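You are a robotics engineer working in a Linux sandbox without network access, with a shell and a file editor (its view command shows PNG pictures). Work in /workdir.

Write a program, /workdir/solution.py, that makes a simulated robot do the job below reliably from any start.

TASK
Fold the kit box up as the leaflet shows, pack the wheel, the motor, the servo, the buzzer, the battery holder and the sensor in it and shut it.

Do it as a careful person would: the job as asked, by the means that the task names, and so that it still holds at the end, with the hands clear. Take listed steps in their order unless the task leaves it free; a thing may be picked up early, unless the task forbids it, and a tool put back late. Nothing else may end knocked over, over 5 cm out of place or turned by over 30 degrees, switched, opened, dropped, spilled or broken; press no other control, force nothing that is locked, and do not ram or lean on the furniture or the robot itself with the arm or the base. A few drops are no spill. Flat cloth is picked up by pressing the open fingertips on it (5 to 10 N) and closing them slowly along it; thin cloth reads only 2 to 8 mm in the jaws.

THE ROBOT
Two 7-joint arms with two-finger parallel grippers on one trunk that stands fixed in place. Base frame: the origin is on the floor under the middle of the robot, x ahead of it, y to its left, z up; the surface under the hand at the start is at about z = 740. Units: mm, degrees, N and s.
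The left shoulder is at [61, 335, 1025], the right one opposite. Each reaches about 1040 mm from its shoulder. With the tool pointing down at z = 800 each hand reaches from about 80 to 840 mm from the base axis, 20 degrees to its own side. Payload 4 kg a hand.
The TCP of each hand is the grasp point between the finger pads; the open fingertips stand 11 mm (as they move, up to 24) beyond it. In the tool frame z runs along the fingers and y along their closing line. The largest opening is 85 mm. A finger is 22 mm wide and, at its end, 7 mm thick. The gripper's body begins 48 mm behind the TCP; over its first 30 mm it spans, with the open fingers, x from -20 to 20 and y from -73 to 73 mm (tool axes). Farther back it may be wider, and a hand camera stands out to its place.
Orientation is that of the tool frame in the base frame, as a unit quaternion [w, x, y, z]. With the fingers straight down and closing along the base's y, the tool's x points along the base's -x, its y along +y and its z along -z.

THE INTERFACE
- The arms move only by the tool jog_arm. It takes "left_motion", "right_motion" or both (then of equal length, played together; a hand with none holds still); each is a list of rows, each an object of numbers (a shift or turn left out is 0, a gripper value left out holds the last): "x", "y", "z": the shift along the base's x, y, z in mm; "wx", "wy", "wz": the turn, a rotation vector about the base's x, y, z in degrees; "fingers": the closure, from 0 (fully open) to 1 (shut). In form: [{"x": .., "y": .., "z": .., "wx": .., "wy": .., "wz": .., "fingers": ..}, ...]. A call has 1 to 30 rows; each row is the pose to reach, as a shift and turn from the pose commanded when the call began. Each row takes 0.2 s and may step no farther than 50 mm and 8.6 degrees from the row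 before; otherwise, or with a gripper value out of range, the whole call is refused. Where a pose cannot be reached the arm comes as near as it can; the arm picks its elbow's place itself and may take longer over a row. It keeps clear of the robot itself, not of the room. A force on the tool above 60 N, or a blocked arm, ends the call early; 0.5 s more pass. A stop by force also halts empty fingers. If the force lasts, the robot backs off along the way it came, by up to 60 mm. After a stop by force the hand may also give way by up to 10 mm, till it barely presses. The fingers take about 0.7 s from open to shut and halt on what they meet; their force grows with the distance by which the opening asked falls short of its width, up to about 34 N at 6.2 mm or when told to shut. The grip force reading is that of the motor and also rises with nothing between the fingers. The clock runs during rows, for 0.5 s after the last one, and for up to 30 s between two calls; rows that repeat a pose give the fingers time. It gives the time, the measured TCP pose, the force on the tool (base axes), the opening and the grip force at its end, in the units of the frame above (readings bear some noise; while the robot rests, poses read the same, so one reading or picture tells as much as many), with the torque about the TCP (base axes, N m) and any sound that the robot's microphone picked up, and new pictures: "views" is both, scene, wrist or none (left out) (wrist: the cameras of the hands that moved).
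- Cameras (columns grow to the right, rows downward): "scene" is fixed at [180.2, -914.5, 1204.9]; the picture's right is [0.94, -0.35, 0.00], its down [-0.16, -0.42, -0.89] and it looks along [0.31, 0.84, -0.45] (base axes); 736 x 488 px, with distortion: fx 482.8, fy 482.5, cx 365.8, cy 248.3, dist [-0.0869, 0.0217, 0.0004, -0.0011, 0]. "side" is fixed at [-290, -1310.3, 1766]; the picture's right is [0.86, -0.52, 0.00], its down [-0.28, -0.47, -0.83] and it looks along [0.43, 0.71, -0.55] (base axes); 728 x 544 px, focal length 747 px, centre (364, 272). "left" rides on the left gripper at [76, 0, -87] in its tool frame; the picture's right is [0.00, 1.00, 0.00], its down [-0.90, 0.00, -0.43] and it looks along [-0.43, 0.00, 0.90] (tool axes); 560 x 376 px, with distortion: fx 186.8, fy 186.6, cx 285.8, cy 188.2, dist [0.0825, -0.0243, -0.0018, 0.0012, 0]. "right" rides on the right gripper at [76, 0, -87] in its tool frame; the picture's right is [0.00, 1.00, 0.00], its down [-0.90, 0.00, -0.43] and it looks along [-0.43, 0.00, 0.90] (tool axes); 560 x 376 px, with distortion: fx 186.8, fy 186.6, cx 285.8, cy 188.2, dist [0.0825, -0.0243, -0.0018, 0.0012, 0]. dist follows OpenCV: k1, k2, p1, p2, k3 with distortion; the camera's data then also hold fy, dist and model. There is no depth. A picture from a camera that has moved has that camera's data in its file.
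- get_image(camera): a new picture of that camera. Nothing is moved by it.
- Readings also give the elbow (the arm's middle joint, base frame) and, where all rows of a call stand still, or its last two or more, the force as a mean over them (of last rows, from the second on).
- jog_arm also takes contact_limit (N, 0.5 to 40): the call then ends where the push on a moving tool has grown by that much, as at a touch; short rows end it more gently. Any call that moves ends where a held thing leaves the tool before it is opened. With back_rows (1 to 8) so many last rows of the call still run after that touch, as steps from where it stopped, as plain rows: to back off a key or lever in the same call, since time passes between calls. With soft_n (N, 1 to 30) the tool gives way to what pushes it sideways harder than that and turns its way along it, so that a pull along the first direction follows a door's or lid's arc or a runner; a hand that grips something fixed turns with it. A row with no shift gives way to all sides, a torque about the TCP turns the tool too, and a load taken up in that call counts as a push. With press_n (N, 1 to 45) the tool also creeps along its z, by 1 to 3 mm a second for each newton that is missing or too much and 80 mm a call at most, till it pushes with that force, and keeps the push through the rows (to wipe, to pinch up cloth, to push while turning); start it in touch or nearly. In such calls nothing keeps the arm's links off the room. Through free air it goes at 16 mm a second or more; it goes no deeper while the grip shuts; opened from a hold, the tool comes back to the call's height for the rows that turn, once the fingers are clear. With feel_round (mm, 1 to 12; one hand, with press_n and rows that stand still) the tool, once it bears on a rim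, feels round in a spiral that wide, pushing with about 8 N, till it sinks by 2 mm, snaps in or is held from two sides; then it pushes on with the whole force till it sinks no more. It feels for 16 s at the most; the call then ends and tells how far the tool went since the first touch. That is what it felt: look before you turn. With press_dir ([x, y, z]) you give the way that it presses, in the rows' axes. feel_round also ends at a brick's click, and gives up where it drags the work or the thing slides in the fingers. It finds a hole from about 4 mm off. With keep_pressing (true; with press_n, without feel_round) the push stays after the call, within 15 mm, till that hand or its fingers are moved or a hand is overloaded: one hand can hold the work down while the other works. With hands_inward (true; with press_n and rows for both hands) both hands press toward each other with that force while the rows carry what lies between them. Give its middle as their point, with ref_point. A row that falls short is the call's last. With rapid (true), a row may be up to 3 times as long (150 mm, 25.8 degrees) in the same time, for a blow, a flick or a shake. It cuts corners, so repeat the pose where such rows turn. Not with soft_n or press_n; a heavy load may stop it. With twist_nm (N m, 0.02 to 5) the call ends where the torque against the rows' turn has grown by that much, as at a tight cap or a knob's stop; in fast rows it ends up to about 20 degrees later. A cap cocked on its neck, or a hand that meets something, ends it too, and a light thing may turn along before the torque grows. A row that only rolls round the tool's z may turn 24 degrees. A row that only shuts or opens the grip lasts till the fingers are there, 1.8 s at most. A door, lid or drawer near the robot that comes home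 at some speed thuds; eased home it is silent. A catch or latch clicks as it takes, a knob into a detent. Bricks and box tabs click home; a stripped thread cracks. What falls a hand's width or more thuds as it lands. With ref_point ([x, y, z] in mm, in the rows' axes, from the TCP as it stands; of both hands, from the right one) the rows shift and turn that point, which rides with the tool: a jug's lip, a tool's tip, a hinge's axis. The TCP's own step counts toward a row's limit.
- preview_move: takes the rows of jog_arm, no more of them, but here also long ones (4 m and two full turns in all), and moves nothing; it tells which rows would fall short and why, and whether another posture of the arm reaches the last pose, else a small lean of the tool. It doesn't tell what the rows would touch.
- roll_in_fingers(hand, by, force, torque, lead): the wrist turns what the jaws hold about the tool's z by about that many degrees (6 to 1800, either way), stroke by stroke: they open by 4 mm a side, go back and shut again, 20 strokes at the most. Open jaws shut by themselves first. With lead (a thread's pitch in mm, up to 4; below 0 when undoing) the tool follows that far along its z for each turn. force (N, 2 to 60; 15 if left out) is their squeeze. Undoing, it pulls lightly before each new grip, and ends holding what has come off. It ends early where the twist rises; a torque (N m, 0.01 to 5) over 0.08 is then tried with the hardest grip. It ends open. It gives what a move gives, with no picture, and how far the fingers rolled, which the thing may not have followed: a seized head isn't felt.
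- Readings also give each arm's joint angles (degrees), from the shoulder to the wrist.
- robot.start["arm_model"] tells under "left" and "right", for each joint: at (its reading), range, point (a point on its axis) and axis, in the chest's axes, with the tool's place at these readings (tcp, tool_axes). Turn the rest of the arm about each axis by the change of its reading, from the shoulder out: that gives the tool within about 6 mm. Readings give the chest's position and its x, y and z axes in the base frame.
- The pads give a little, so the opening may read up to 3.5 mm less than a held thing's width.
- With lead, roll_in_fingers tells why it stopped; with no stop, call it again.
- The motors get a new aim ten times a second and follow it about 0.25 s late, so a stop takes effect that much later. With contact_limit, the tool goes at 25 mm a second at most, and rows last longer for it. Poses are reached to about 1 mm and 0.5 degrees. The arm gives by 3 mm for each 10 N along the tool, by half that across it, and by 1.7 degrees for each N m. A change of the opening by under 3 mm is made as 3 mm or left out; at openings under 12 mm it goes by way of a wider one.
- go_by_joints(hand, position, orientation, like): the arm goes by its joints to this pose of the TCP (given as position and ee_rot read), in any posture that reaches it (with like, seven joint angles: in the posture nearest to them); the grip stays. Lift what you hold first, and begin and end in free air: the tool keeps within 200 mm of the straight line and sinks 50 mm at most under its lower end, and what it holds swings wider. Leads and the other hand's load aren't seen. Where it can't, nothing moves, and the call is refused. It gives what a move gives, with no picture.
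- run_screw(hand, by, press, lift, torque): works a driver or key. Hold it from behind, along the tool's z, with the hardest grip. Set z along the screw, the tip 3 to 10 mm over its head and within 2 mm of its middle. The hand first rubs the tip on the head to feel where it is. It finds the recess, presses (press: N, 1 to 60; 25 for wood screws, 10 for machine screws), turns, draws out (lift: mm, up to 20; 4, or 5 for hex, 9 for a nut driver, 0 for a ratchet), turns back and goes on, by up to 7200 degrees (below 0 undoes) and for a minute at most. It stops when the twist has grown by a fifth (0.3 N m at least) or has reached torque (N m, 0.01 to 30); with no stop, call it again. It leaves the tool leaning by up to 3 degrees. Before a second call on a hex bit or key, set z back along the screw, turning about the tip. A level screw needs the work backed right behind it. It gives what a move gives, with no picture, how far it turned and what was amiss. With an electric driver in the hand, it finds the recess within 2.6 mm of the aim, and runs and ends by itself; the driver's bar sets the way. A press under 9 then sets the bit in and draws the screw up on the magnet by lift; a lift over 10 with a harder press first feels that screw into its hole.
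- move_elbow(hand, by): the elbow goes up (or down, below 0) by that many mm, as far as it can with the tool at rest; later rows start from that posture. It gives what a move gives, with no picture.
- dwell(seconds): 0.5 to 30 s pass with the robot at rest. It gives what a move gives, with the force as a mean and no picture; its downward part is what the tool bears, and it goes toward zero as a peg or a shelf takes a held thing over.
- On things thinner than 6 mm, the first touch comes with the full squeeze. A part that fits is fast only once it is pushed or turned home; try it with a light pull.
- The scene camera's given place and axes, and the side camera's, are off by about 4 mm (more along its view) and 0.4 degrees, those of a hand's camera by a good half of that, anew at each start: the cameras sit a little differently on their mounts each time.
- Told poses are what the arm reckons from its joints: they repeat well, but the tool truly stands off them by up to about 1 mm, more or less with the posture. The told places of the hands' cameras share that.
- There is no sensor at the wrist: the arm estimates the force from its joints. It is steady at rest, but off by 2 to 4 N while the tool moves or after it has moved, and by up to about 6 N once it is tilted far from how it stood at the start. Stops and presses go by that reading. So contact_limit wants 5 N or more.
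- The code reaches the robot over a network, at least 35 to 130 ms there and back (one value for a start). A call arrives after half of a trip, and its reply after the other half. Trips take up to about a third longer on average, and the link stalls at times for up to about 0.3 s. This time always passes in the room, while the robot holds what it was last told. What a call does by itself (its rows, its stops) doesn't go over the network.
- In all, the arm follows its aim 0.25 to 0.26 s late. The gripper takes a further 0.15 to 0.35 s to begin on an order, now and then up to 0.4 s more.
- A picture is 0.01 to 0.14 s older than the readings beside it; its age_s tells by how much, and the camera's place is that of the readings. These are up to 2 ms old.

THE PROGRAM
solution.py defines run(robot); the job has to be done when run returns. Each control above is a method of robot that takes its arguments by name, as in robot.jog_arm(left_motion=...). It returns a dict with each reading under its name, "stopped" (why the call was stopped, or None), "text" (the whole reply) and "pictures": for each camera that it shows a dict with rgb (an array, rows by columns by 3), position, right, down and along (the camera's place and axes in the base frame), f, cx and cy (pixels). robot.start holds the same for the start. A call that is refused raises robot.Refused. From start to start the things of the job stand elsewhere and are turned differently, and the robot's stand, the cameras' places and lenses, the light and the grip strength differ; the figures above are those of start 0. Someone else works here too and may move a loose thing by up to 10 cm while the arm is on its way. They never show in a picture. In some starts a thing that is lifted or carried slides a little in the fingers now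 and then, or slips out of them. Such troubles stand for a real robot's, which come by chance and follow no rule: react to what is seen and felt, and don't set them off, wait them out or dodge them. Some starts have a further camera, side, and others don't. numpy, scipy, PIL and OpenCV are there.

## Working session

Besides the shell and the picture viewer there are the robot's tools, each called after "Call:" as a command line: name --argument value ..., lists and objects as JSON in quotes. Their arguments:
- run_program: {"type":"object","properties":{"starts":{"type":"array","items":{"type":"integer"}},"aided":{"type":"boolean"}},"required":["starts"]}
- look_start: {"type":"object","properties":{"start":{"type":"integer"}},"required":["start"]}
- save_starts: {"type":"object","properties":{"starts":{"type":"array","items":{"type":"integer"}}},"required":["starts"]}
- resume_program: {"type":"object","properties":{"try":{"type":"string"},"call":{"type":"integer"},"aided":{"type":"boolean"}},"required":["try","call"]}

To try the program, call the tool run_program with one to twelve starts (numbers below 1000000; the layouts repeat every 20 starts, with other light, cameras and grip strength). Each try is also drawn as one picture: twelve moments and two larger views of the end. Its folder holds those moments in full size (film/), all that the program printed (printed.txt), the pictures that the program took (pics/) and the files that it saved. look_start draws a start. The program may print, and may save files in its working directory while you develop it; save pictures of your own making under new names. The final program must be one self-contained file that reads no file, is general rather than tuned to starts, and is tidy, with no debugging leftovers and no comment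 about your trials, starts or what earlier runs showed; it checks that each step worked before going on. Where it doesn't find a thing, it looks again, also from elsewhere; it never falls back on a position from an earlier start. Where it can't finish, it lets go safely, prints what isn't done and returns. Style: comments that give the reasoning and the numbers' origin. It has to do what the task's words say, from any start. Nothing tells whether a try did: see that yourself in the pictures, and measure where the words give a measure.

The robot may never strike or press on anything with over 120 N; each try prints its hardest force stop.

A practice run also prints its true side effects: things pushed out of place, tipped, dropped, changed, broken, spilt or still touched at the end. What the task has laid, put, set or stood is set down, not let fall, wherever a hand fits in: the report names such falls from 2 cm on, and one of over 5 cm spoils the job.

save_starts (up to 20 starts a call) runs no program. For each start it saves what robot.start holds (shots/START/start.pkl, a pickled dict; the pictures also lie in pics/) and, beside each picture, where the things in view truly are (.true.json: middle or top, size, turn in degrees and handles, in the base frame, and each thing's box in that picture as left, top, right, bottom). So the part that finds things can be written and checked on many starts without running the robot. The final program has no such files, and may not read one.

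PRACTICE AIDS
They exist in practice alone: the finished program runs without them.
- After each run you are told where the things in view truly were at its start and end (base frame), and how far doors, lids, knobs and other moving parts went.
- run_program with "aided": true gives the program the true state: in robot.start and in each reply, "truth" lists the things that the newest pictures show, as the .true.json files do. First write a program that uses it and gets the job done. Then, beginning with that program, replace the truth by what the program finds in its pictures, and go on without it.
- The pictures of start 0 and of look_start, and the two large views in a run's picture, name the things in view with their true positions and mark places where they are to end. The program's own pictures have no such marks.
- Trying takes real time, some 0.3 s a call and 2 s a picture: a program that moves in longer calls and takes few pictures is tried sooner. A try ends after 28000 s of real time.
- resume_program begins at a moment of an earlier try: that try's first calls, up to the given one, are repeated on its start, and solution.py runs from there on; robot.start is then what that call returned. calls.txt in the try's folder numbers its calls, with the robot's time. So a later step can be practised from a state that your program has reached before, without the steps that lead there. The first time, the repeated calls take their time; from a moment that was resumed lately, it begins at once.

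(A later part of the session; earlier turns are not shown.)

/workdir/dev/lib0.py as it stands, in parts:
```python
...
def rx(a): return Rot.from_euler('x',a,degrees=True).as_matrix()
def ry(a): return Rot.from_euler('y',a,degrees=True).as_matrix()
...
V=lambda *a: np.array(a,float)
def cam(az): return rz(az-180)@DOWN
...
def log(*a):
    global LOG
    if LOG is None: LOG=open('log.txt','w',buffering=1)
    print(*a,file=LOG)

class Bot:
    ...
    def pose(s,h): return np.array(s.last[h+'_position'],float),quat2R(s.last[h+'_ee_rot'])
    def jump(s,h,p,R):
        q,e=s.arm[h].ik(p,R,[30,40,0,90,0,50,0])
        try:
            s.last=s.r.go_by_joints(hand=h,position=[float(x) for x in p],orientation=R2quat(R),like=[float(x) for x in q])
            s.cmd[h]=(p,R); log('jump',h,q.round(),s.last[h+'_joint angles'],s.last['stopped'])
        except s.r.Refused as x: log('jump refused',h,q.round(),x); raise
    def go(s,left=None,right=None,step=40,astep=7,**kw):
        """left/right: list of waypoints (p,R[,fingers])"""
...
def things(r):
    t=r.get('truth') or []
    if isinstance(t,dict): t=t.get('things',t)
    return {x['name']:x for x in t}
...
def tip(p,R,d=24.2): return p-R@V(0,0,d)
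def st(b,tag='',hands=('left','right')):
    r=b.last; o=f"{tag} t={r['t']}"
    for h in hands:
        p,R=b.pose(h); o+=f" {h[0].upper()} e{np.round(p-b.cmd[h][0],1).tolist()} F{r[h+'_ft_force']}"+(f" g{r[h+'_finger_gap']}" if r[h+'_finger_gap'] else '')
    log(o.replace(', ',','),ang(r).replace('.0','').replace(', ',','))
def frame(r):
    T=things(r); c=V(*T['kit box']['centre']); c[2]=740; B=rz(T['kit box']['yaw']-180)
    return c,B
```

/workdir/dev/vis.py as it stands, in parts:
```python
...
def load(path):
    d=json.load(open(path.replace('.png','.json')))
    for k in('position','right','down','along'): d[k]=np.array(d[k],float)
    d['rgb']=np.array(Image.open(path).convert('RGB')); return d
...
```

```bash
cd /workdir; ls; cat dev/lib0.py; cat dev/e4.py; cat mk lg
```

```text
__pycache__
dev
lg
mk
pics
runs
shots
solution.py
start0
v
import numpy as np, cv2, json, pickle, sys
from scipy.spatial.transform import Rotation as Rot

def quat2R(q): return Rot.from_quat([q[1],q[2],q[3],q[0]]).as_matrix()
def R2quat(R):
    q=Rot.from_matrix(R).as_quat(); return [float(q[3]),float(q[0]),float(q[1]),float(q[2])]
def rx(a): return Rot.from_euler('x',a,degrees=True).as_matrix()
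def ry(a): return Rot.from_euler('y',a,degrees=True).as_matrix()
def rz(a): return Rot.from_euler('z',a,degrees=True).as_matrix()
DOWN=np.diag([-1.,1,-1])
V=lambda *a: np.array(a,float)
def cam(az): return rz(az-180)@DOWN
def skew(a): return np.array([[0,-a[2],a[1]],[a[2],0,-a[0]],[-a[1],a[0],0]])

class Arm:
    def __init__(s,start,h):
        m=start['arm_model'][h]; C=np.array(start['chest axes']).T; o=np.array(start['chest position'])
        s.q0=np.array(m['at']); s.rng=np.array(m['range'])
        s.pt=np.array(m['point'])@C.T+o; s.ax=np.array(m['axis'])@C.T; s.ax/=np.linalg.norm(s.ax,axis=1)[:,None]
        s.K=[skew(a) for a in s.ax]; s.K2=[k@k for k in s.K]
        s.tcp=C@np.array(m['tcp'])+o; s.R0=Rot.from_matrix(C@np.array(m['tool_axes']).T).as_matrix(); s.h=h
    def fk(s,q):
        R=np.eye(3); t=np.zeros(3); P=[]; A=[]
        d=np.radians(q-s.q0)
        for i in range(7):
            P.append(R@s.pt[i]+t); A.append(R@s.ax[i])
            Ri=np.eye(3)+np.sin(d[i])*s.K[i]+(1-np.cos(d[i]))*s.K2[i]
            t=R@(s.pt[i]-Ri@s.pt[i])+t; R=R@Ri
        return R@s.tcp+t,R@s.R0,np.array(P),np.array(A)
    def ik(s,p,R,q,pull=0.3):
        q=np.array(q,float)
        for it in range(80):
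            p1,R1,P,A=s.fk(q)
            e=np.r_[(p-p1)/300,Rot.from_matrix(R@R1.T).as_rotvec()]
            J=np.vstack([np.cross(A,p1-P).T/300,A.T])
            Ji=J.T@np.linalg.inv(J@J.T+1e-4*np.eye(6))
            g=np.zeros(7); g[2]=-np.radians(q[2])*pull*(it<60)
            dq=Ji@e+(np.eye(7)-Ji@J)@g
            q+=np.degrees(dq*min(1,.3/(abs(dq).max()+1e-9)))
            q[[0,2,4,6]]=(q[[0,2,4,6]]+180)%360-180
            if abs(dq).max()<1e-4: break
        return q,np.linalg.norm(e)

START0={'arm_model': {'left': {'at': [14.7, 20.8, 32.73, 92.73, -11.8, 69.94, -159.67], 'range': [[-175.0, 175.0], [-126.0, 126.0], [-175.0, 175.0], [2.0, 145.0], [-175.0, 175.0], [-117.0, 117.0], [-175.0, 175.0]], 'point': [[60.0, 330.0, -128.4], [61.4, 335.2, 0.0], [135.3, 322.4, 196.7], [209.3, 297.4, 392.1], [394.6, 359.7, 319.4], [487.9, 394.2, 283.0], [487.9, 394.0, 115.6]], 'axis': [[0.0, 0.0, -1.0], [0.2537, 0.9673, 0.0], [0.3435, -0.0901, 0.9348], [-0.2754, 0.942, 0.192], [0.8805, 0.3273, -0.343], [-0.3485, 0.9373, -0.0001], [0.0, 0.0, -1.0]], 'slides': [False, False, False, False, False, False, False], 'tcp': [488.0, 394.0, -26.5], 'tool_axes': [[-1.0, -0.0011, 0.0], [-0.0011, 1.0, 0.0], [0.0, 0.0, -1.0]]}, 'right': {'at': [36.2, 17.58, -8.58, 89.14, 2.84, 73.31, 134.85], 'range': [[-175.0, 175.0], [-126.0, 126.0], [-175.0, 175.0], [2.0, 145.0], [-175.0, 175.0], [-117.0, 117.0], [-175.0, 175.0]], 'point': [[60.0, -330.0, -128.4], [63.2, -334.3, 0.0], [118.2, -302.0, 200.6], [165.0, -259.9, 401.4], [301.5, -113.6, 342.4], [373.0, -41.5, 312.3], [373.5, -41.3, 144.8]], 'axis': [[0.0, 0.0, 1.0], [-0.5906, 0.807, 0.0], [-0.2438, -0.1784, -0.9533], [-0.6988, 0.7139, 0.0451], [-0.6761, -0.6797, 0.2844], [-0.7095, 0.7047, -0.0025], [-0.0039, -0.0004, 1.0]], 'slides': [False, False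, False, False, False, False, False], 'tcp': [374.1, -41.3, 2.8], 'tool_axes': [[-1.0, -0.0008, -0.0039], [-0.0008, 1.0, 0.0004], [0.0039, 0.0004, -1.0]]}}, 'chest axes': [[1.0, 0.0, 0.0], [0.0, 1.0, 0.0], [0.0, 0.0, 1.0]], 'chest position': [0.1, 0.1, 1024.6]}
LOG=None
def log(*a):
    global LOG
    if LOG is None: LOG=open('log.txt','w',buffering=1)
    print(*a,file=LOG)

class Bot:
    def __init__(s,robot):
        s.r=robot; s.last=robot.start
        s.cmd={h:s.pose(h) for h in('left','right')}
        s.arm={h:Arm(START0 if 'arm_model' not in robot.start else robot.start,h) for h in('left','right')}
    def pose(s,h): return np.array(s.last[h+'_position'],float),quat2R(s.last[h+'_ee_rot'])
    def jump(s,h,p,R):
        q,e=s.arm[h].ik(p,R,[30,40,0,90,0,50,0])
        try:
            s.last=s.r.go_by_joints(hand=h,position=[float(x) for x in p],orientation=R2quat(R),like=[float(x) for x in q])
            s.cmd[h]=(p,R); log('jump',h,q.round(),s.last[h+'_joint angles'],s.last['stopped'])
        except s.r.Refused as x: log('jump refused',h,q.round(),x); raise
    def go(s,left=None,right=None,step=40,astep=7,**kw):
        """left/right: list of waypoints (p,R[,fingers])"""
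        W={h:w for h,w in(('left',left),('right',right)) if w}
        n=len(next(iter(W.values())))
        cur={h:s.cmd[h] for h in W}; rows={h:[] for h in W}
        for i in range(n):
            k=1
            for h in W:
                p,R=W[h][i][:2]
                k=max(k,int(np.ceil(np.linalg.norm(p-cur[h][0])/step)),int(np.ceil(np.degrees(Rot.from_matrix(R@cur[h][1].T).magnitude())/astep)))
            for h in W:
                p,R=W[h][i][:2]; f=W[h][i][2] if len(W[h][i])>2 else None
                rv=Rot.from_matrix(R@cur[h][1].T).as_rotvec()
                for j in range(1,k+1):
                    rows[h].append((cur[h][0]+(p-cur[h][0])*j/k,Rot.from_rotvec(rv*j/k).as_matrix()@cur[h][1],f))
                cur[h]=(np.array(p,float),R)
        N=len(rows[next(iter(W))])
        for a in range(0,N,30):
            arg={}
            for h in W:
                p0,R0=s.cmd[h]; L=[]
                for p,R,f in rows[h][a:a+30]:
                    d=p-p0; w=np.degrees(Rot.from_matrix(R@R0.T).as_rotvec())
                    r=dict(x=float(d[0]),y=float(d[1]),z=float(d[2]),wx=float(w[0]),wy=float(w[1]),wz=float(w[2]))
                    if f is not None: r['fingers']=float(f)
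                    L.append(r)
                arg[h+'_motion']=L
            k2=dict(kw)
            if a+30<N: k2.pop('views',None)
            s.last=s.r.jog_arm(**arg,**k2)
            for h in W: s.cmd[h]=rows[h][a:a+30][-1][:2]
            known=('left_','right_','chest','truth','text','pictures','stopped','left joints allow','right joints allow')
            for k,v in s.last.items():
                if k!='t' and not k.startswith(known): log('  NOTE',k,':',v)
            short=[h for h in W if any(k.startswith(h+' hand out') for k in s.last)]
            for h in short: s.cmd[h]=s.pose(h)
            if s.last['stopped']:
                log('  STOP',s.last['stopped'][:90])
                for h in W: s.cmd[h]=s.pose(h)
                break
        return s.last

SH={'left side':'LS','right side':'RS','left front ear':'LF','right front ear':'RF','left back ear':'LB','right back ear':'RB','front wall':'FW','wall top':'WT','inner wall':'IW','back wall':'BW','lid':'LID','left lid wing':'LW','right lid wing':'RW','lid flap':'FL'}
def things(r):
    t=r.get('truth') or []
    if isinstance(t,dict): t=t.get('things',t)
    return {x['name']:x for x in t}
def ang(r):
    T=things(r); s=' '.join(f"{SH[k]}={T['kit box '+k]['now']:.0f}" for k in SH if 'kit box '+k in T and abs(T['kit box '+k]['now'])>=.5)
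    if 'kit box' in T: s+=f" box{T['kit box']['centre']} {T['kit box']['yaw']}"+(f" tilt{T['kit box']['tilt']}" if T['kit box']['tilt'] else '')
    return s
def tip(p,R,d=24.2): return p-R@V(0,0,d)
def st(b,tag='',hands=('left','right')):
    r=b.last; o=f"{tag} t={r['t']}"
    for h in hands:
        p,R=b.pose(h); o+=f" {h[0].upper()} e{np.round(p-b.cmd[h][0],1).tolist()} F{r[h+'_ft_force']}"+(f" g{r[h+'_finger_gap']}" if r[h+'_finger_gap'] else '')
    log(o.replace(', ',','),ang(r).replace('.0','').replace(', ',','))
def frame(r):
    T=things(r); c=V(*T['kit box']['centre']); c[2]=740; B=rz(T['kit box']['yaw']-180)
    return c,B
Z=V(0,0,1)
def unit(v): return v/np.linalg.norm(v)
def rake(A,Bp,n,cam_out,beta=0):
    """open hand whose two finger tips' leading edges are at A and Bp; n outward"""
    x0=n if cam_out else -n
    y=unit(A-Bp); y=y*np.sign(y@np.cross(-Z,x0))
    z=-(np.cos(np.radians(beta))*Z+np.sin(np.radians(beta))*n); z=unit(z-y*(y@z)); x=np.cross(y,z)
    R=np.c_[x,y,z]
    return (A+Bp)/2-R@V(-11 if cam_out else 11,0,11.1),R,0
def hold(b,h,P,R,force,f=1,jump=False):
    d=24.2 if f==1 else 11.1
    if jump: b.jump(h,tip(P+Z*150,R,d),R)
    b.go(**{h:[(tip(P+Z*80,R,d),R,f),(tip(P+Z*10,R,d),R,f)]})
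    b.go(**{h:[(b.cmd[h][0],R)]*6},press_n=force,keep_pressing=True,press_dir=[0,0,-1]); st(b,'hold')
def side(b,s,over,jump=False):
    R_=('right',)
    c,B=frame(b.last); W=lambda x,y,z: c+B@V(s*x,y,z); n=B@V(s,0,0)
    g=lambda xa,za,xb,zb,be=0: rake(W(xa,26,za),W(xb,-66,zb),n,s<0,be)
    E=148.5; pre=6
    if jump: b.jump('right',*g(E+5,150,E+10,150)[:2])
    b.go(right=[g(E+5,80,E+10,80),g(E+5,8,E+10,8)]); 
    b.go(right=[g(E+3,-1.5,E+8,.5),g(E-pre,-1.5,E-pre+5,.5)],step=5); st(b,'pre')
    b.go(right=[g(E-pre,9,E-pre+5,0)],step=2); st(b,'liftA',R_)
    b.go(right=[g(E-pre,9,E-pre,0),g(E-pre+4,9,E-pre-1,0)],step=1.5); st(b,'toB',R_)
    for a in [15,25,35,50,70,90]:
        r=np.radians(a); x=96+52.5*np.cos(r)+1.5*np.sin(r); z=1.5+52.5*np.sin(r)-1.5*np.cos(r)
        m=np.interp(a,[10,50,90],[7,7,14]); p=np.interp(a,[10,35,90],[7,7,2]); k=np.interp(a,[15,35,50],[4,4,0])
        b.go(right=[g(x-p+k,z-m,x-p,z-m)],step=4); st(b,a,R_)
    for a in over:
        r=np.radians(a-90); x=96+1.5/np.cos(r)-38.5*np.tan(r)
        b.go(right=[g(x,40,x,40)],step=8); st(b,a,R_)
        b.go(right=[g(120,40,120,40)],step=15); st(b,' rel',R_)
    b.go(right=[g(125,120,125,120)])
def run(robot):
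    b=Bot(robot)
    c,B=frame(b.last); W=lambda x,y,z: c+B@V(x,y,z)
    b.jump('right',tip(W(-160,-20,200),B@DOWN),B@DOWN)
    hold(b,'left',W(0,10,3),B@rx(-30)@cam(0),25,jump=True)
    side(b,-1,[95,100,110,110,120,130])
    side(b,1,[115])
#!/bin/bash
cd /workdir; cat "$@" > solution.py; python3 -m py_compile solution.py
#!/bin/bash
cd /workdir; date; d=$(ls -d runs/*|tail -1); echo $d; cat $d/log.txt | cut -c1-${1:-300}
```

View /workdir/start0/pics/000_scene.png

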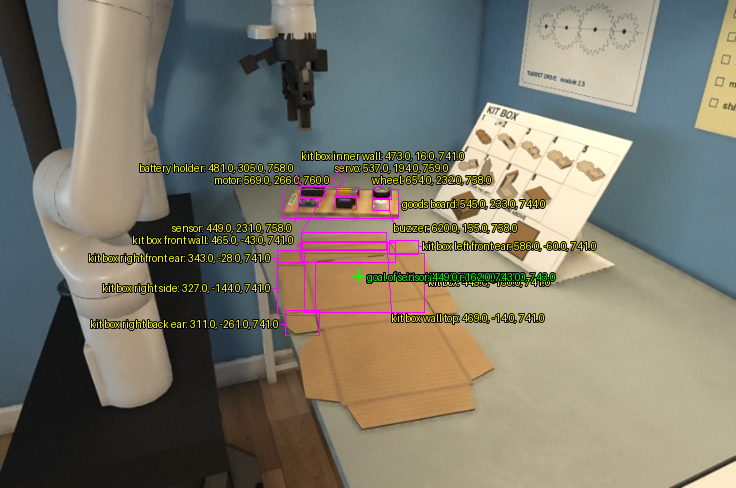

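```bash
cd /workdir; ls runs runs/002_start12/pics v; cat dev/vis.py; cat runs/011_start17/log.txt | head -60 | cut -c1-220
```

```text
runs:
002_start12
003_start0
004_start0
005_start4
006_start4
007_start4
008_start4
009_start4
010_start17
011_start17

runs/002_start12/pics:
000_left.json
000_left.png
000_right.json
000_right.png
000_scene.json
000_scene.png
000_side.json
000_side.png
002_right.json
002_right.png
004_right.json
004_right.png
006_right.json
006_right.png
009_right.json
009_right.png
011_right.json
011_right.png
013_right.json
013_right.png
015_right.json
015_right.png
018_right.json
018_right.png
020_right.json
020_right.png
022_right.json
022_right.png
025_right.json
025_right.png
027_right.json
027_right.png
029_right.json
029_right.png
031_right.json
031_right.png
034_scene.json
034_scene.png

v:
a.png
b.png
c.png
m0.png
m1.png
import numpy as np, cv2, json
from PIL import Image
def load(path):
    d=json.load(open(path.replace('.png','.json')))
    for k in('position','right','down','along'): d[k]=np.array(d[k],float)
    d['rgb']=np.array(Image.open(path).convert('RGB')); return d
def project(pic,P):
    P=np.asarray(P,float)-pic['position']
    z=P@pic['along']; x=P@pic['right']/z; y=P@pic['down']/z
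    k1,k2,p1,p2,k3=pic.get('dist',[0]*5)
    r2=x*x+y*y; s=1+k1*r2+k2*r2**2+k3*r2**3
    xd=x*s+2*p1*x*y+p2*(r2+2*x*x); yd=y*s+p1*(r2+2*y*y)+2*p2*x*y
    u=pic['f']*xd+pic['cx']; v=pic.get('fy',pic['f'])*yd+pic['cy']
    bad=(z<=0)|(r2>3.3)
    return np.where(bad,-1e4,u),np.where(bad,-1e4,v)
def ortho(pic,o,ex,ey,w,h,res):
    """image: col along ex, row along ey, centred on o"""
    a,b=np.meshgrid((np.arange(int(w*res))-w*res/2+.5)/res,(np.arange(int(h*res))-h*res/2+.5)/res)
    P=np.asarray(o,float)+a[...,None]*np.asarray(ex,float)+b[...,None]*np.asarray(ey,float)
    u,v=project(pic,P)
    return cv2.remap(pic['rgb'],u.astype('f4'),v.astype('f4'),cv2.INTER_CUBIC)
jump right [ 41.   7.  -0. 115.   0.  58. 140.] [37.9, 7.1, -3.5, 115.3, 0.5, 57.5, 139.5] None
jump left [ 32.  32.  -0.  97. -40.  40.  -5.] [32.0, 32.3, -0.5, 96.8, -39.4, 40.4, -5.3] None
hold t=14.3 L e[0.1,-0.4,-10.0] F[-0.8,8.2,24.1] R e[-0.3,0.5,0.3] F[0.0,0.2,1.5] g85.1  box[459,-99,741] -179
pre t=17.4 L e[2.1,-1.0,-9.8] F[0.1,6.9,23.6] R e[-4.5,-0.7,1.0] F[-8.3,-0.4,5.6] g85.6  box[460,-99,741] -179
liftA t=18.6 R e[0.1,0.7,0.4] F[-0.4,-0.5,0.6] g85.1 RS=1 box[461,-100,741] -179
toB t=19.9 R e[-3.8,-0.8,-0.2] F[-4.2,-0.3,2.5] g85.1  box[462,-100,741] -178
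15 t=20.6 R e[-3.4,-1.8,-1.1] F[-5.1,-1.6,-0.6] g85.1 RS=5 box[463,-100,741] -178
25 t=21.8 R e[-0.2,-0.5,0.1] F[-0.1,-0.2,0.3] g85.1  box[463,-101,741] -178
35 t=22.9 R e[-0.3,0.1,0.3] F[-1.1,-1.7,-0.9] g85.1  box[463,-101,741] -178
50 t=24.3 R e[-0.5,0.3,0.2] F[0.4,-0.4,0.2] g85.1  box[463,-101,741] -178
70 t=25.6 R e[0.4,0.1,0.3] F[-1.1,0.6,0.5] g85.1  box[463,-101,741] -178
90 t=27.1 R e[-0.5,-0.5,0.1] F[-1.6,-1.0,1.2] g85.1  box[463,-101,741] -178
95 t=27.9 R e[-0.5,0.0,0.1] F[-1.0,-1.2,1.6] g85.1  box[463,-101,741] -178
 rel t=28.8 R e[-0.7,-0.5,0.4] F[0.9,-0.6,0.6] g85.1  box[463,-101,741] -178
100 t=30.2 R e[0.2,-0.1,0.5] F[-0.5,0.2,1.4] g85.1  box[463,-101,741] -178
 rel t=31.1 R e[-0.4,-0.4,0.3] F[1.8,0.2,1.8] g85.1  box[463,-101,741] -178
110 t=32.8 R e[-0.3,0.1,0.4] F[-0.4,-0.9,2.3] g85.1  box[463,-101,741] -178
 rel t=33.9 R e[-0.6,0.1,0.2] F[1.5,-0.6,1.2] g85.1  box[463,-101,741] -178
110 t=35.5 R e[-0.5,-0.3,0.6] F[-1.1,-0.6,0.2] g85.1  box[463,-101,741] -178
 rel t=36.6 R e[-0.2,-0.0,0.7] F[0.6,-1.2,0.9] g85.1  box[463,-101,741] -178
120 t=38.4 R e[-0.3,0.4,0.1] F[-0.5,-1.6,2.0] g85.1  box[463,-101,741] -178
 rel t=39.5 R e[0.1,0.1,0.5] F[1.2,-0.2,2.0] g85.1  box[463,-101,741] -178
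130 t=41.4 R e[-0.6,-0.2,0.4] F[-1.5,-0.1,1.5] g85.1  box[463,-101,741] -178
 rel t=42.8 R e[-0.7,-0.0,0.4] F[1.3,-1.3,1.6] g85.1  box[463,-101,741] -178
  NOTE stops so far : 1
  STOP stopped in row 8 (right hand): the arm was blocked (hand on the other arm); the commanded 
  NOTE stops so far : 2, the hardest at 60 N
  STOP stopped in row 15 (right hand): the force on the tool passed its limit at 60 N (the readin
pre t=49.6 L e[48.8,7.4,-8.2] F[1.5,3.1,5.8] R e[0.0,0.0,0.0] F[-0.3,0.0,2.4] g85.1 LS=0 box[504,-94,741] -178
  NOTE stops so far : 3, the hardest at 60 N
  STOP stopped in row 29 (right hand): the force on the tool passed its limit at 60 N (the readin
liftA t=56.0 R e[0.0,0.0,0.0] F[-2.1,-1.4,3.6] g85.1 LS=0 box[512,-91,741] -178
  NOTE stops so far : 3, the hardest at 60 N
  NOTE stops so far : 4, the hardest at 60 N
  STOP stopped in row 5 (right hand): the force on the tool passed its limit at 60 N (the reading
toB t=64.0 R e[0.0,0.0,0.0] F[-0.7,-1.5,3.4] g86.1 LS=0 box[520,-89,741] -178
  NOTE stops so far : 5, the hardest at 60 N
  STOP stopped in row 13 (right hand): the force on the tool passed its limit at 60 N (the readin
15 t=67.1 R e[0.0,0.0,0.0] F[-1.2,-2.4,2.9] g85.1 LS=0 box[530,-85,741] -178
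  NOTE stops so far : 6, the hardest at 60 N
  STOP stopped in row 12 (right hand): the force on the tool passed its limit at 60 N (the readin
25 t=70.0 R e[0.0,0.0,0.0] F[-2.4,-1.9,4.0] g85.6 LS=0 box[538,-83,741] -178
  NOTE stops so far : 7, the hardest at 61 N
  STOP stopped in row 13 (right hand): the force on the tool passed its limit at 61 N (the readin
35 t=73.1 R e[0.0,0.0,0.0] F[-2.2,-2.0,5.2] g86.1 LS=0 box[548,-82,741] -178
  NOTE stops so far : 8, the hardest at 61 N
  STOP stopped in row 12 (right hand): the force on the tool passed its limit at 61 N (the readin
50 t=76.3 R e[0.0,0.0,0.0] F[-2.4,-2.0,5.2] g85.6 LS=0 LF=1 box[552,-82,741] -178
  NOTE stops so far : 8, the hardest at 61 N
70 t=78.6 R e[-4.0,22.9,22.4] F[-12.9,17.9,34.4] g85.6 LS=0 LF=1 box[553,-83,741] -178
  NOTE stops so far : 8, the hardest at 61 N
90 t=80.2 R e[7.9,19.6,22.7] F[6.6,18.3,29.3] g85.6 LF=1 box[551,-86,741] -178
  NOTE stops so far : 8, the hardest at 61 N
115 t=81.1 R e[15.9,16.3,22.7] F[19.0,17.1,27.7] g86.1 LF=1 box[545,-90,741] -178
  NOTE stops so far : 8, the hardest at 61 N
 rel t=82.2 R e[-10.5,19.7,21.1] F[-26.5,11.5,35.5] g86.1 LS=0 LF=1 box[553,-89,741] -178
  NOTE stops so far : 8, the hardest at 61 N
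```

```bash
cd /workdir; python3 -c "
from PIL import Image
import glob
fs=sorted(glob.glob('runs/002_start12/pics/0*_right.png'))
W=Image.new('RGB',(560*3,376*2))
for i,k in enumerate([1,3,5,8,11,13]):
    W.paste(Image.open(fs[k]),(560*(i%3),376*(i//3)))
W.save('v/a.png')
"; cat start0/pics/000_scene.true.json 2>/dev/null | head -c 1500; ls shots/0/pics; python3 -c "
import json
d=json.load(open('/workdir/shots/0/pics/000_scene.true.json'))
print(json.dumps(d)[:3500])"
```

```text
000_left.json
000_left.png
000_left.true.json
000_right.json
000_right.png
000_right.true.json
000_scene.json
000_scene.png
000_scene.true.json
000_side.json
000_side.png
000_side.true.json
{"time_s": 0.0, "things": [{"name": "kit box", "centre": [449.0, -160.0, 741.0], "size": [193.0, 183.0, 3.0], "yaw": 172.0, "tilt": 0, "foot_top_z": [740.0, 743.0], "box": [304, 253, 424, 312]}, {"name": "wheel", "centre": [654.0, 232.0, 758.0], "size": [50.0, 50.0, 18.0], "yaw": -114.0, "tilt": 0, "foot_top_z": [749.0, 767.0], "box": [372, 187, 391, 199]}, {"name": "kit box inside", "top": [449.0, -162.0, 743.0], "size": [166.0, 146.0], "yaw": 172.0}, {"name": "motor", "centre": [569.0, 266.0, 760.0], "size": [61.0, 22.0, 23.0], "yaw": -22.0, "tilt": 0, "foot_top_z": [749.0, 772.0], "box": [336, 187, 359, 197]}, {"name": "servo", "centre": [537.0, 194.0, 759.0], "size": [54.0, 42.0, 20.0], "yaw": -27.0, "tilt": 0, "foot_top_z": [749.0, 769.0], "box": [335, 196, 356, 209]}, {"name": "buzzer", "centre": [620.0, 155.0, 758.0], "size": [44.0, 30.0, 18.0], "yaw": -29.0, "tilt": 0, "foot_top_z": [749.0, 767.0], "box": [372, 198, 389, 210]}, {"name": "battery holder", "centre": [481.0, 305.0, 758.0], "size": [62.0, 34.0, 18.0], "yaw": -26.0, "tilt": 0, "foot_top_z": [749.0, 767.0], "box": [300, 186, 325, 197]},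 {"name": "sensor", "centre": [449.0, 231.0, 758.0], "size": [48.0, 22.0, 18.0], "yaw": -21.0, "tilt": 0, "foot_top_z": [749.0, 767.0], "box": [298, 198, 318, 207]}, {"name": "kit box right front ear", "centre": [343.0, -28.0, 741.0], "handles": [[350.0, -6.0, 741.0]], "moves": "turns", "axis": [0.99, -0.13, 0.0], "pivot": [338.0, -57.0, 741.0], "now": -0.0, "shut_open": [90.0, 0.0], "box": [277, 250, 302, 265]}, {"name": "kit box front wall", "centre": [465.0, -43.0, 741.0], "moves": "turns", "axis": [0.99, -0.13, 0.0], "pivot": [461.0, -70.0, 741.0], "now": -0.0, "shut_open": [90.0, 0.0], "box": [300, 242, 395, 262]}, {"name": "kit box wall top", "centre": [469.0, -14.0, 741.0], "moves": "turns", "axis": [0.99, -0.13, 0.0], "pivot": [468.0, -17.0, 741.0], "now": -0.0, "shut_open": [90.0, 0.0], "box": [302, 241, 387, 250]}, {"name": "goods board", "centre": [545.0, 233.0, 744.0], "size": [170.0, 290.0, 9.0], "yaw": -114.0, "tilt": 0, "foot_top_z": [740.0, 749.0], "box": [283, 189, 398, 218]}, {"name": "kit box right side", "centre": [327.0, -144.0, 741.0], "moves": "turns", "axis": [0.13, 0.99, 0.0], "pivot": [353.0, -148.0, 741.0], "now": 0.0, "shut_open": [90.0, 0.0], "box": [277, 262, 315, 315]}, {"name": "kit box inner wall", "centre": [473.0, 16.0, 741.0], "handles": [[475.0, 34.0, 741.0]], "moves": "turns", "axis": [0.99, -0.13, 0.0], "pivot": [469.0, -10.0, 741.0], "now": -0.0, "shut_open": [90.0, 0.0], "box": [301, 232, 386, 249]}, {"name": "kit box left front ear", "centre": [586.0, -60.0, 741.0], "handles": [[579.0, -36.0, 741.0]], "moves": "turns", "axis": [0.99, -0.13, 0.0], "pivot": [583.0, -90.0, 741.0], "now": -0.0, "shut_open": [90.0, 0.0], "box": [389, 240, 418, 254]}, {"name": "kit box right back ear", "centre": [311.0, -261.0, 741.0], "handles": [[312.0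, -284.0, 741.0]], "moves": "turns", "axis": [-0.99, 0.13, 0.0], "pivot": [314.0, -231.0, 741.0], "now": 0.0, "shut_open": [90.0, 0.0], "box": [285, 310, 319, 335]}]}
```

View /workdir/v/a.png

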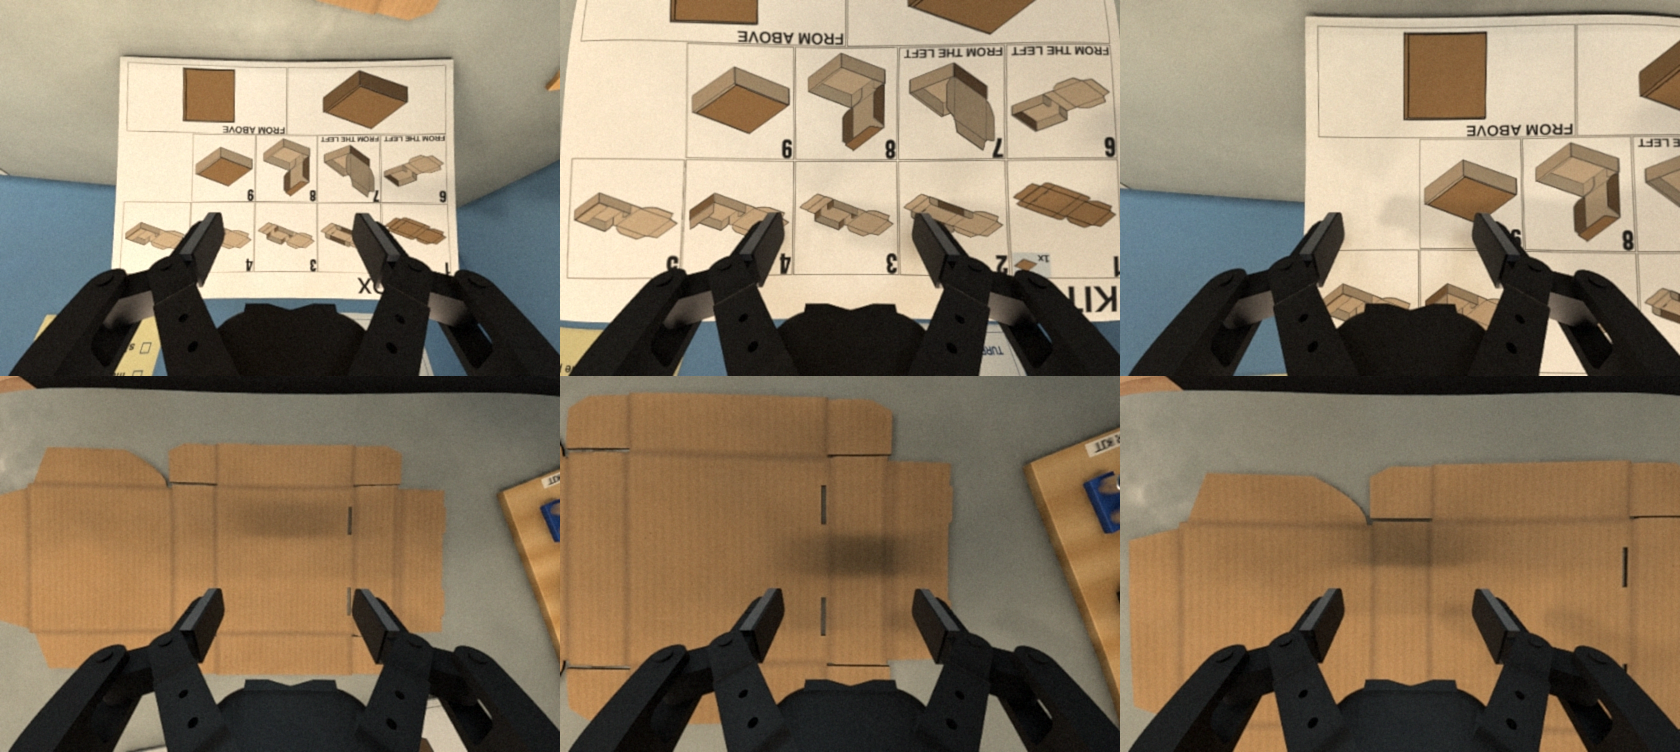

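```bash
cd /workdir; cat > dev/e5.py <<'EOF'
Z=V(0,0,1)
def unit(v): return v/np.linalg.norm(v)
def hold(b,h,P,R,force,f=1,jump=False):
    d=24.2 if f==1 else 11.1
    if jump: b.jump(h,tip(P+Z*150,R,d),R)
    b.go(**{h:[(tip(P+Z*80,R,d),R,f),(tip(P+Z*10,R,d),R,f)]})
    b.go(**{h:[(b.cmd[h][0],R)]*6},press_n=force,keep_pressing=True,press_dir=[0,0,-1]); st(b,'hold')
def trial(b,mode,N,sink,beta,rows,top=20):
    h='right'
    c,B=frame(b.last); W=lambda x,y,z: c+B@V(-x,y,z); n=B@V(-1,0,0)
    R=B@ry(-beta)@cam(-90 if mode=='y' else 180)
    if mode=='y':
        s=np.sign(R[:,1]@n); lead=V(0,s*42.5,11.1); t=7; f=0
    else: lead=V(-11,0,24.2); t=22; f=1
    up=max(0,t*np.sin(np.radians(beta)))
    P=lambda x,z: W(x,-20,z+up)-R@lead
    if np.linalg.norm(b.cmd[h][1]-R)>.5:
        b.go(right=[(b.cmd[h][0]+Z*50+n*30,b.cmd[h][1]),(P(190,60),R,f)])
    b.go(right=[(P(158,12),R,f),(P(151,.5),R,f)])
    def T():
        p,Rm=b.pose(h); q=B.T@(p+Rm@lead-c); F=B.T@V(*b.last[h+'_ft_force'])
        a=things(b.last).get('kit box right side',{}).get('now',-9)
        return f"({-q[0]:.1f},{q[2]:.1f}|{-F[0]:.0f},{F[2]:.0f}|{a:.0f})"
    o=f"{mode} N{N} s{sink} b{beta} r{rows}: "+T()
    b.go(right=[(b.cmd[h][0],R)]*4,press_n=N,press_dir=[float(x) for x in -n],keep_pressing=True); o+=T()
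    p1=b.pose(h)[0]
    o+=f" cmd{np.round(B.T@(b.cmd[h][0]-p1),1)}"
    log(o,b.last['text'][:0])
    return
def run(robot):
    b=Bot(robot)
    c,B=frame(b.last); W=lambda x,y,z: c+B@V(x,y,z)
    b.jump('right',tip(W(-160,-20,150),B@cam(-90)),B@cam(-90))
    hold(b,'left',W(40,30,3),B@rx(-25)@cam(0),35,jump=True)
    log(b.last['text'])
    # sink test
    R=B@cam(-90); p=tip(W(-200,-20,0),R)
    b.go(right=[(p+Z*20,R,1),(p+Z*2,R,1)])
    for d in (0,2,4,6,9,12):
        b.go(right=[(p-Z*d,R)]*2); log('sink',d,(b.pose('right')[0]-p).round(2),b.last['right_ft_force'])
    b.go(right=[(p+Z*30,R,0)])
    trial(b,'y',10,0,3,5)
    log(b.last['text'])
    b.go(right=[(b.cmd['right'][0],b.cmd['right'][1])]*2); st(b,'after')
EOF
./mk dev/lib0.py dev/e5.py
```

```text
(no output)
```

Call:
run_program --starts '[17]' --aided true

```text
start 17: the program ran to its end; ended at 38 s after 15 calls; force stops 0; side effects: kit box is still touched; kit box right side is still touched; picture: runs/012_start17/film.png
truly, at the start (base frame, mm): kit box middle [458.0, -98.0, 741.0], turned -179.0 degrees; wheel middle [369.0, 191.0, 758.0], turned 88.0 degrees; kit box inside top [458.0, -100.0, 743.0], turned -179.0 degrees; motor middle [460.0, 190.0, 760.0], turned 180.0 degrees; servo middle [464.0, 269.0, 759.0], turned 175.0 degrees; buzzer middle [372.0, 275.0, 758.0], turned 173.0 degrees; battery holder middle [557.0, 186.0, 758.0], turned 176.0 degrees; sensor middle [560.0, 266.0, 758.0], turned -179.0 degrees; kit box front wall middle [455.0, 20.0, 741.0], turned to -0.0 degrees (shut 90.0, open 0.0); kit box right side middle [335.0, -101.0, 741.0], turned to 0.0 degrees (shut 90.0, open 0.0); kit box left side middle [581.0, -95.0, 741.0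], turned to 0.0 degrees (shut 90.0, open 0.0); kit box back wall middle [461.0, -217.0, 741.0], turned to -0.0 degrees (shut 90.0, open 0.0); kit box wall top middle [454.0, 50.0, 741.0], turned to -0.0 degrees (shut 90.0, open 0.0); kit box right front ear middle [332.0, 16.0, 741.0], turned to -0.0 degrees (shut 90.0, open 0.0); kit box inner wall middle [454.0, 79.0, 741.0], turned to -0.0 degrees (shut 90.0, open 0.0); kit box left front ear middle [578.0, 22.0, 741.0], turned to -0.0 degrees (shut 90.0, open 0.0)
truly, at the end (base frame, mm): kit box middle [459.0, -99.0, 741.0], turned -179.0 degrees; wheel middle [369.0, 191.0, 758.0], turned 88.0 degrees; kit box inside top [459.0, -101.0, 743.0], turned -179.0 degrees; motor middle [460.0, 190.0, 760.0], turned 180.0 degrees; servo middle [464.0, 269.0, 759.0], turned 175.0 degrees; buzzer middle [372.0, 275.0, 758.0], turned 173.0 degrees; battery holder middle [557.0, 186.0, 758.0], turned 176.0 degrees; sensor middle [560.0, 266.0, 758.0], turned -179.0 degrees; kit box right side middle [336.0, -102.0, 741.0], turned to -0.0 degrees (shut 90.0, open 0.0); kit box front wall middle [456.0, 19.0, 741.0], turned to 0.0 degrees (shut 90.0, open 0.0); kit box left side middle [582.0, -97.0, 741.0], turned to 0.0 degrees (shut 90.0, open 0.0); kit box right back ear middle [339.0, -220.0, 741.0], turned to 0.0 degrees (shut 90.0, open 0.0); kit box left front ear middle [579.0, 21.0, 742.0], turned to 0.0 degrees (shut 90.0, open 0.0); kit box wall top middle [456.0, 49.0, 742.0], turned to -0.0 degrees (shut 90.0, open 0.0); kit box right front ear middle [334.0, 15.0, 742.0], turned to 0.0 degrees (shut 90.0, open 0.0); kit box back wall middle [462.0, -218.0, 741.0], turned to 0.0 degrees (shut 90.0, open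 0.0)
truly, parts that move: kit box front wall turns from 90 (shut) to 0 (open) degrees: -0 at the start, -0 to -0 on the way, 0 at the end; kit box right side turns from 90 (shut) to 0 (open) degrees: 0 at the start, 0 to 0 on the way, -0 at the end; kit box left side turns from 90 (shut) to 0 (open) degrees: 0 at the start, 0 to 0 on the way, 0 at the end; kit box back wall turns from 90 (shut) to 0 (open) degrees: -0 at the start, -0 to -0 on the way, 0 at the end; kit box wall top turns from 90 (shut) to 0 (open) degrees: -0 at the start, -0 to -0 on the way, -0 at the end; kit box right front ear turns from 90 (shut) to 0 (open) degrees: -0 at the start, -0 to -0 on the way, 0 at the end; kit box inner wall turns from 90 (shut) to 0 (open) degrees: -0 at the start, -0 to -0 on the way, -0 at the end; kit box left front ear turns from 90 (shut) to 0 (open) degrees: -0 at the start, -0 to -0 on the way, 0 at the end
```

```bash
cd /workdir; ./lg 400
```

```text
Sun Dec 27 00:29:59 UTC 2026
runs/012_start17
jump right [  41.   12.    0.  121.   -0.   47. -130.] [43.4, 11.7, 2.7, 120.9, -0.7, 47.5, -129.4] None
jump left [ 30.  35.  -0.  88. -30.  47. -13.] [30.3, 35.1, -0.2, 88.4, -29.4, 46.6, -12.9] None
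hold t=26.0 L e[0.8,-0.9,-10.2] F[-6.8,7.7,33.6] R e[-0.7,0.3,0.3] F[0.6,0.1,1.8] g85.1  box[459,-99,741] -179
t: 26.0
left_position: [498.1, -58.0, 764.7]
left_ee_rot: [0.222, 0.975, 0.005, 0.004]
left_ft_force: [-6.8, 7.7, 33.6]
left_mean force: [-2.72, 4.87, 18.45]
left_still pressing with: 35
left_torque: [-0.28, 0.12, 0.04]
left_finger_gap: 0.0
left_finger_force: 26.7
left_joint angles: [24.6, 50.1, -8.9, 94.4, -35.4, 26.6, 0.4]
left_elbow: [355.1, 201.0, 1295.2]
right_position: [297.7, -120.5, 914.5]
right_ee_rot: [0.001, 0.713, -0.702, 0.001]
right_ft_force: [0.6, 0.1, 1.8]
right_mean force: [0.61, 0.08, 1.79]
right_torque: [-0.01, 0.09, 0.0]
right_finger_gap: 85.1
right_finger_force: 0.0
right_joint angles: [43.4, 11.8, 2.7, 120.9, -0.7, 47.5, -129.4]
right_elbow: [125.9, -275.0, 1436.9]
left joints allow a turn about the tool's z of: [260.0, -200.0]
chest position: [-0.7, 0.3, 1024.8]
chest axes: [[1.0, 0.0, 0.0007], [0.0, 1.0, -0.0002], [-0.0007, 0.0002, 1.0]]
sink 0 [-1.08 -0.11  0.4 ] [0.5, -0.9, 2.5]
sink 2 [-0.68 -0.31 -1.3 ] [0.3, -0.3, 2.1]
sink 4 [-0.28 -0.11 -3.4 ] [-0.3, -0.3, 2.0]
sink 6 [-0.68  0.09 -5.6 ] [-0.7, -0.6, 1.8]
sink 9 [-0.28 -0.21 -8.4 ] [-0.8, -1.2, 2.4]
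sink 12 [ -0.78   0.09 -11.3 ] [-0.5, -1.0, 2.2]
y N10 s0 b3 r5: (151.4,0.9|0,2|0)(140.2,2.9|1,4|-0) cmd[-10.9  -0.3  -1.7] 
t: 37.3
left_position: [498.6, -58.4, 764.7]
left_ee_rot: [0.224, 0.975, 0.004, 0.005]
left_ft_force: [-5.3, 6.8, 34.7]
left_mean force: [-5.26, 6.74, 34.64]
left_still pressing with: 35
left_torque: [-0.33, 0.11, -0.03]
left_finger_gap: 0.0
left_finger_force: 26.2
left_joint angles: [24.4, 50.2, -9.2, 94.4, -35.4, 26.4, 0.7]
left_elbow: [356.0, 201.8, 1295.0]
right_position: [361.1, -120.4, 755.9]
right_ee_rot: [-0.016, 0.714, -0.699, 0.015]
right_ft_force: [-1.0, -1.0, 4.5]
right_mean force: [-2.32, -0.65, 3.95]
right_still pressing with: 10
right_torque: [0.05, -0.03, -0.05]
right_finger_gap: 85.1
right_finger_force: 1.0
right_joint angles: [37.1, 36.8, 1.9, 124.0, 0.7, 17.1, -125.1]
right_elbow: [263.9, -182.0, 1362.0]
right joints allow a turn about the tool's z of: [120.0, -360.0]
chest position: [-0.7, 0.3, 1024.8]
chest axes: [[1.0, 0.0, 0.0008], [0.0, 1.0, -0.0002], [-0.0008, 0.0002, 1.0]]
after t=38.3 L e[1.3,-1.3,-10.2] F[-5.2,6.7,34.6] R e[11.0,0.5,1.5] F[-1.8,-0.2,5.8] g85.1  box[459,-99,741] -179
```

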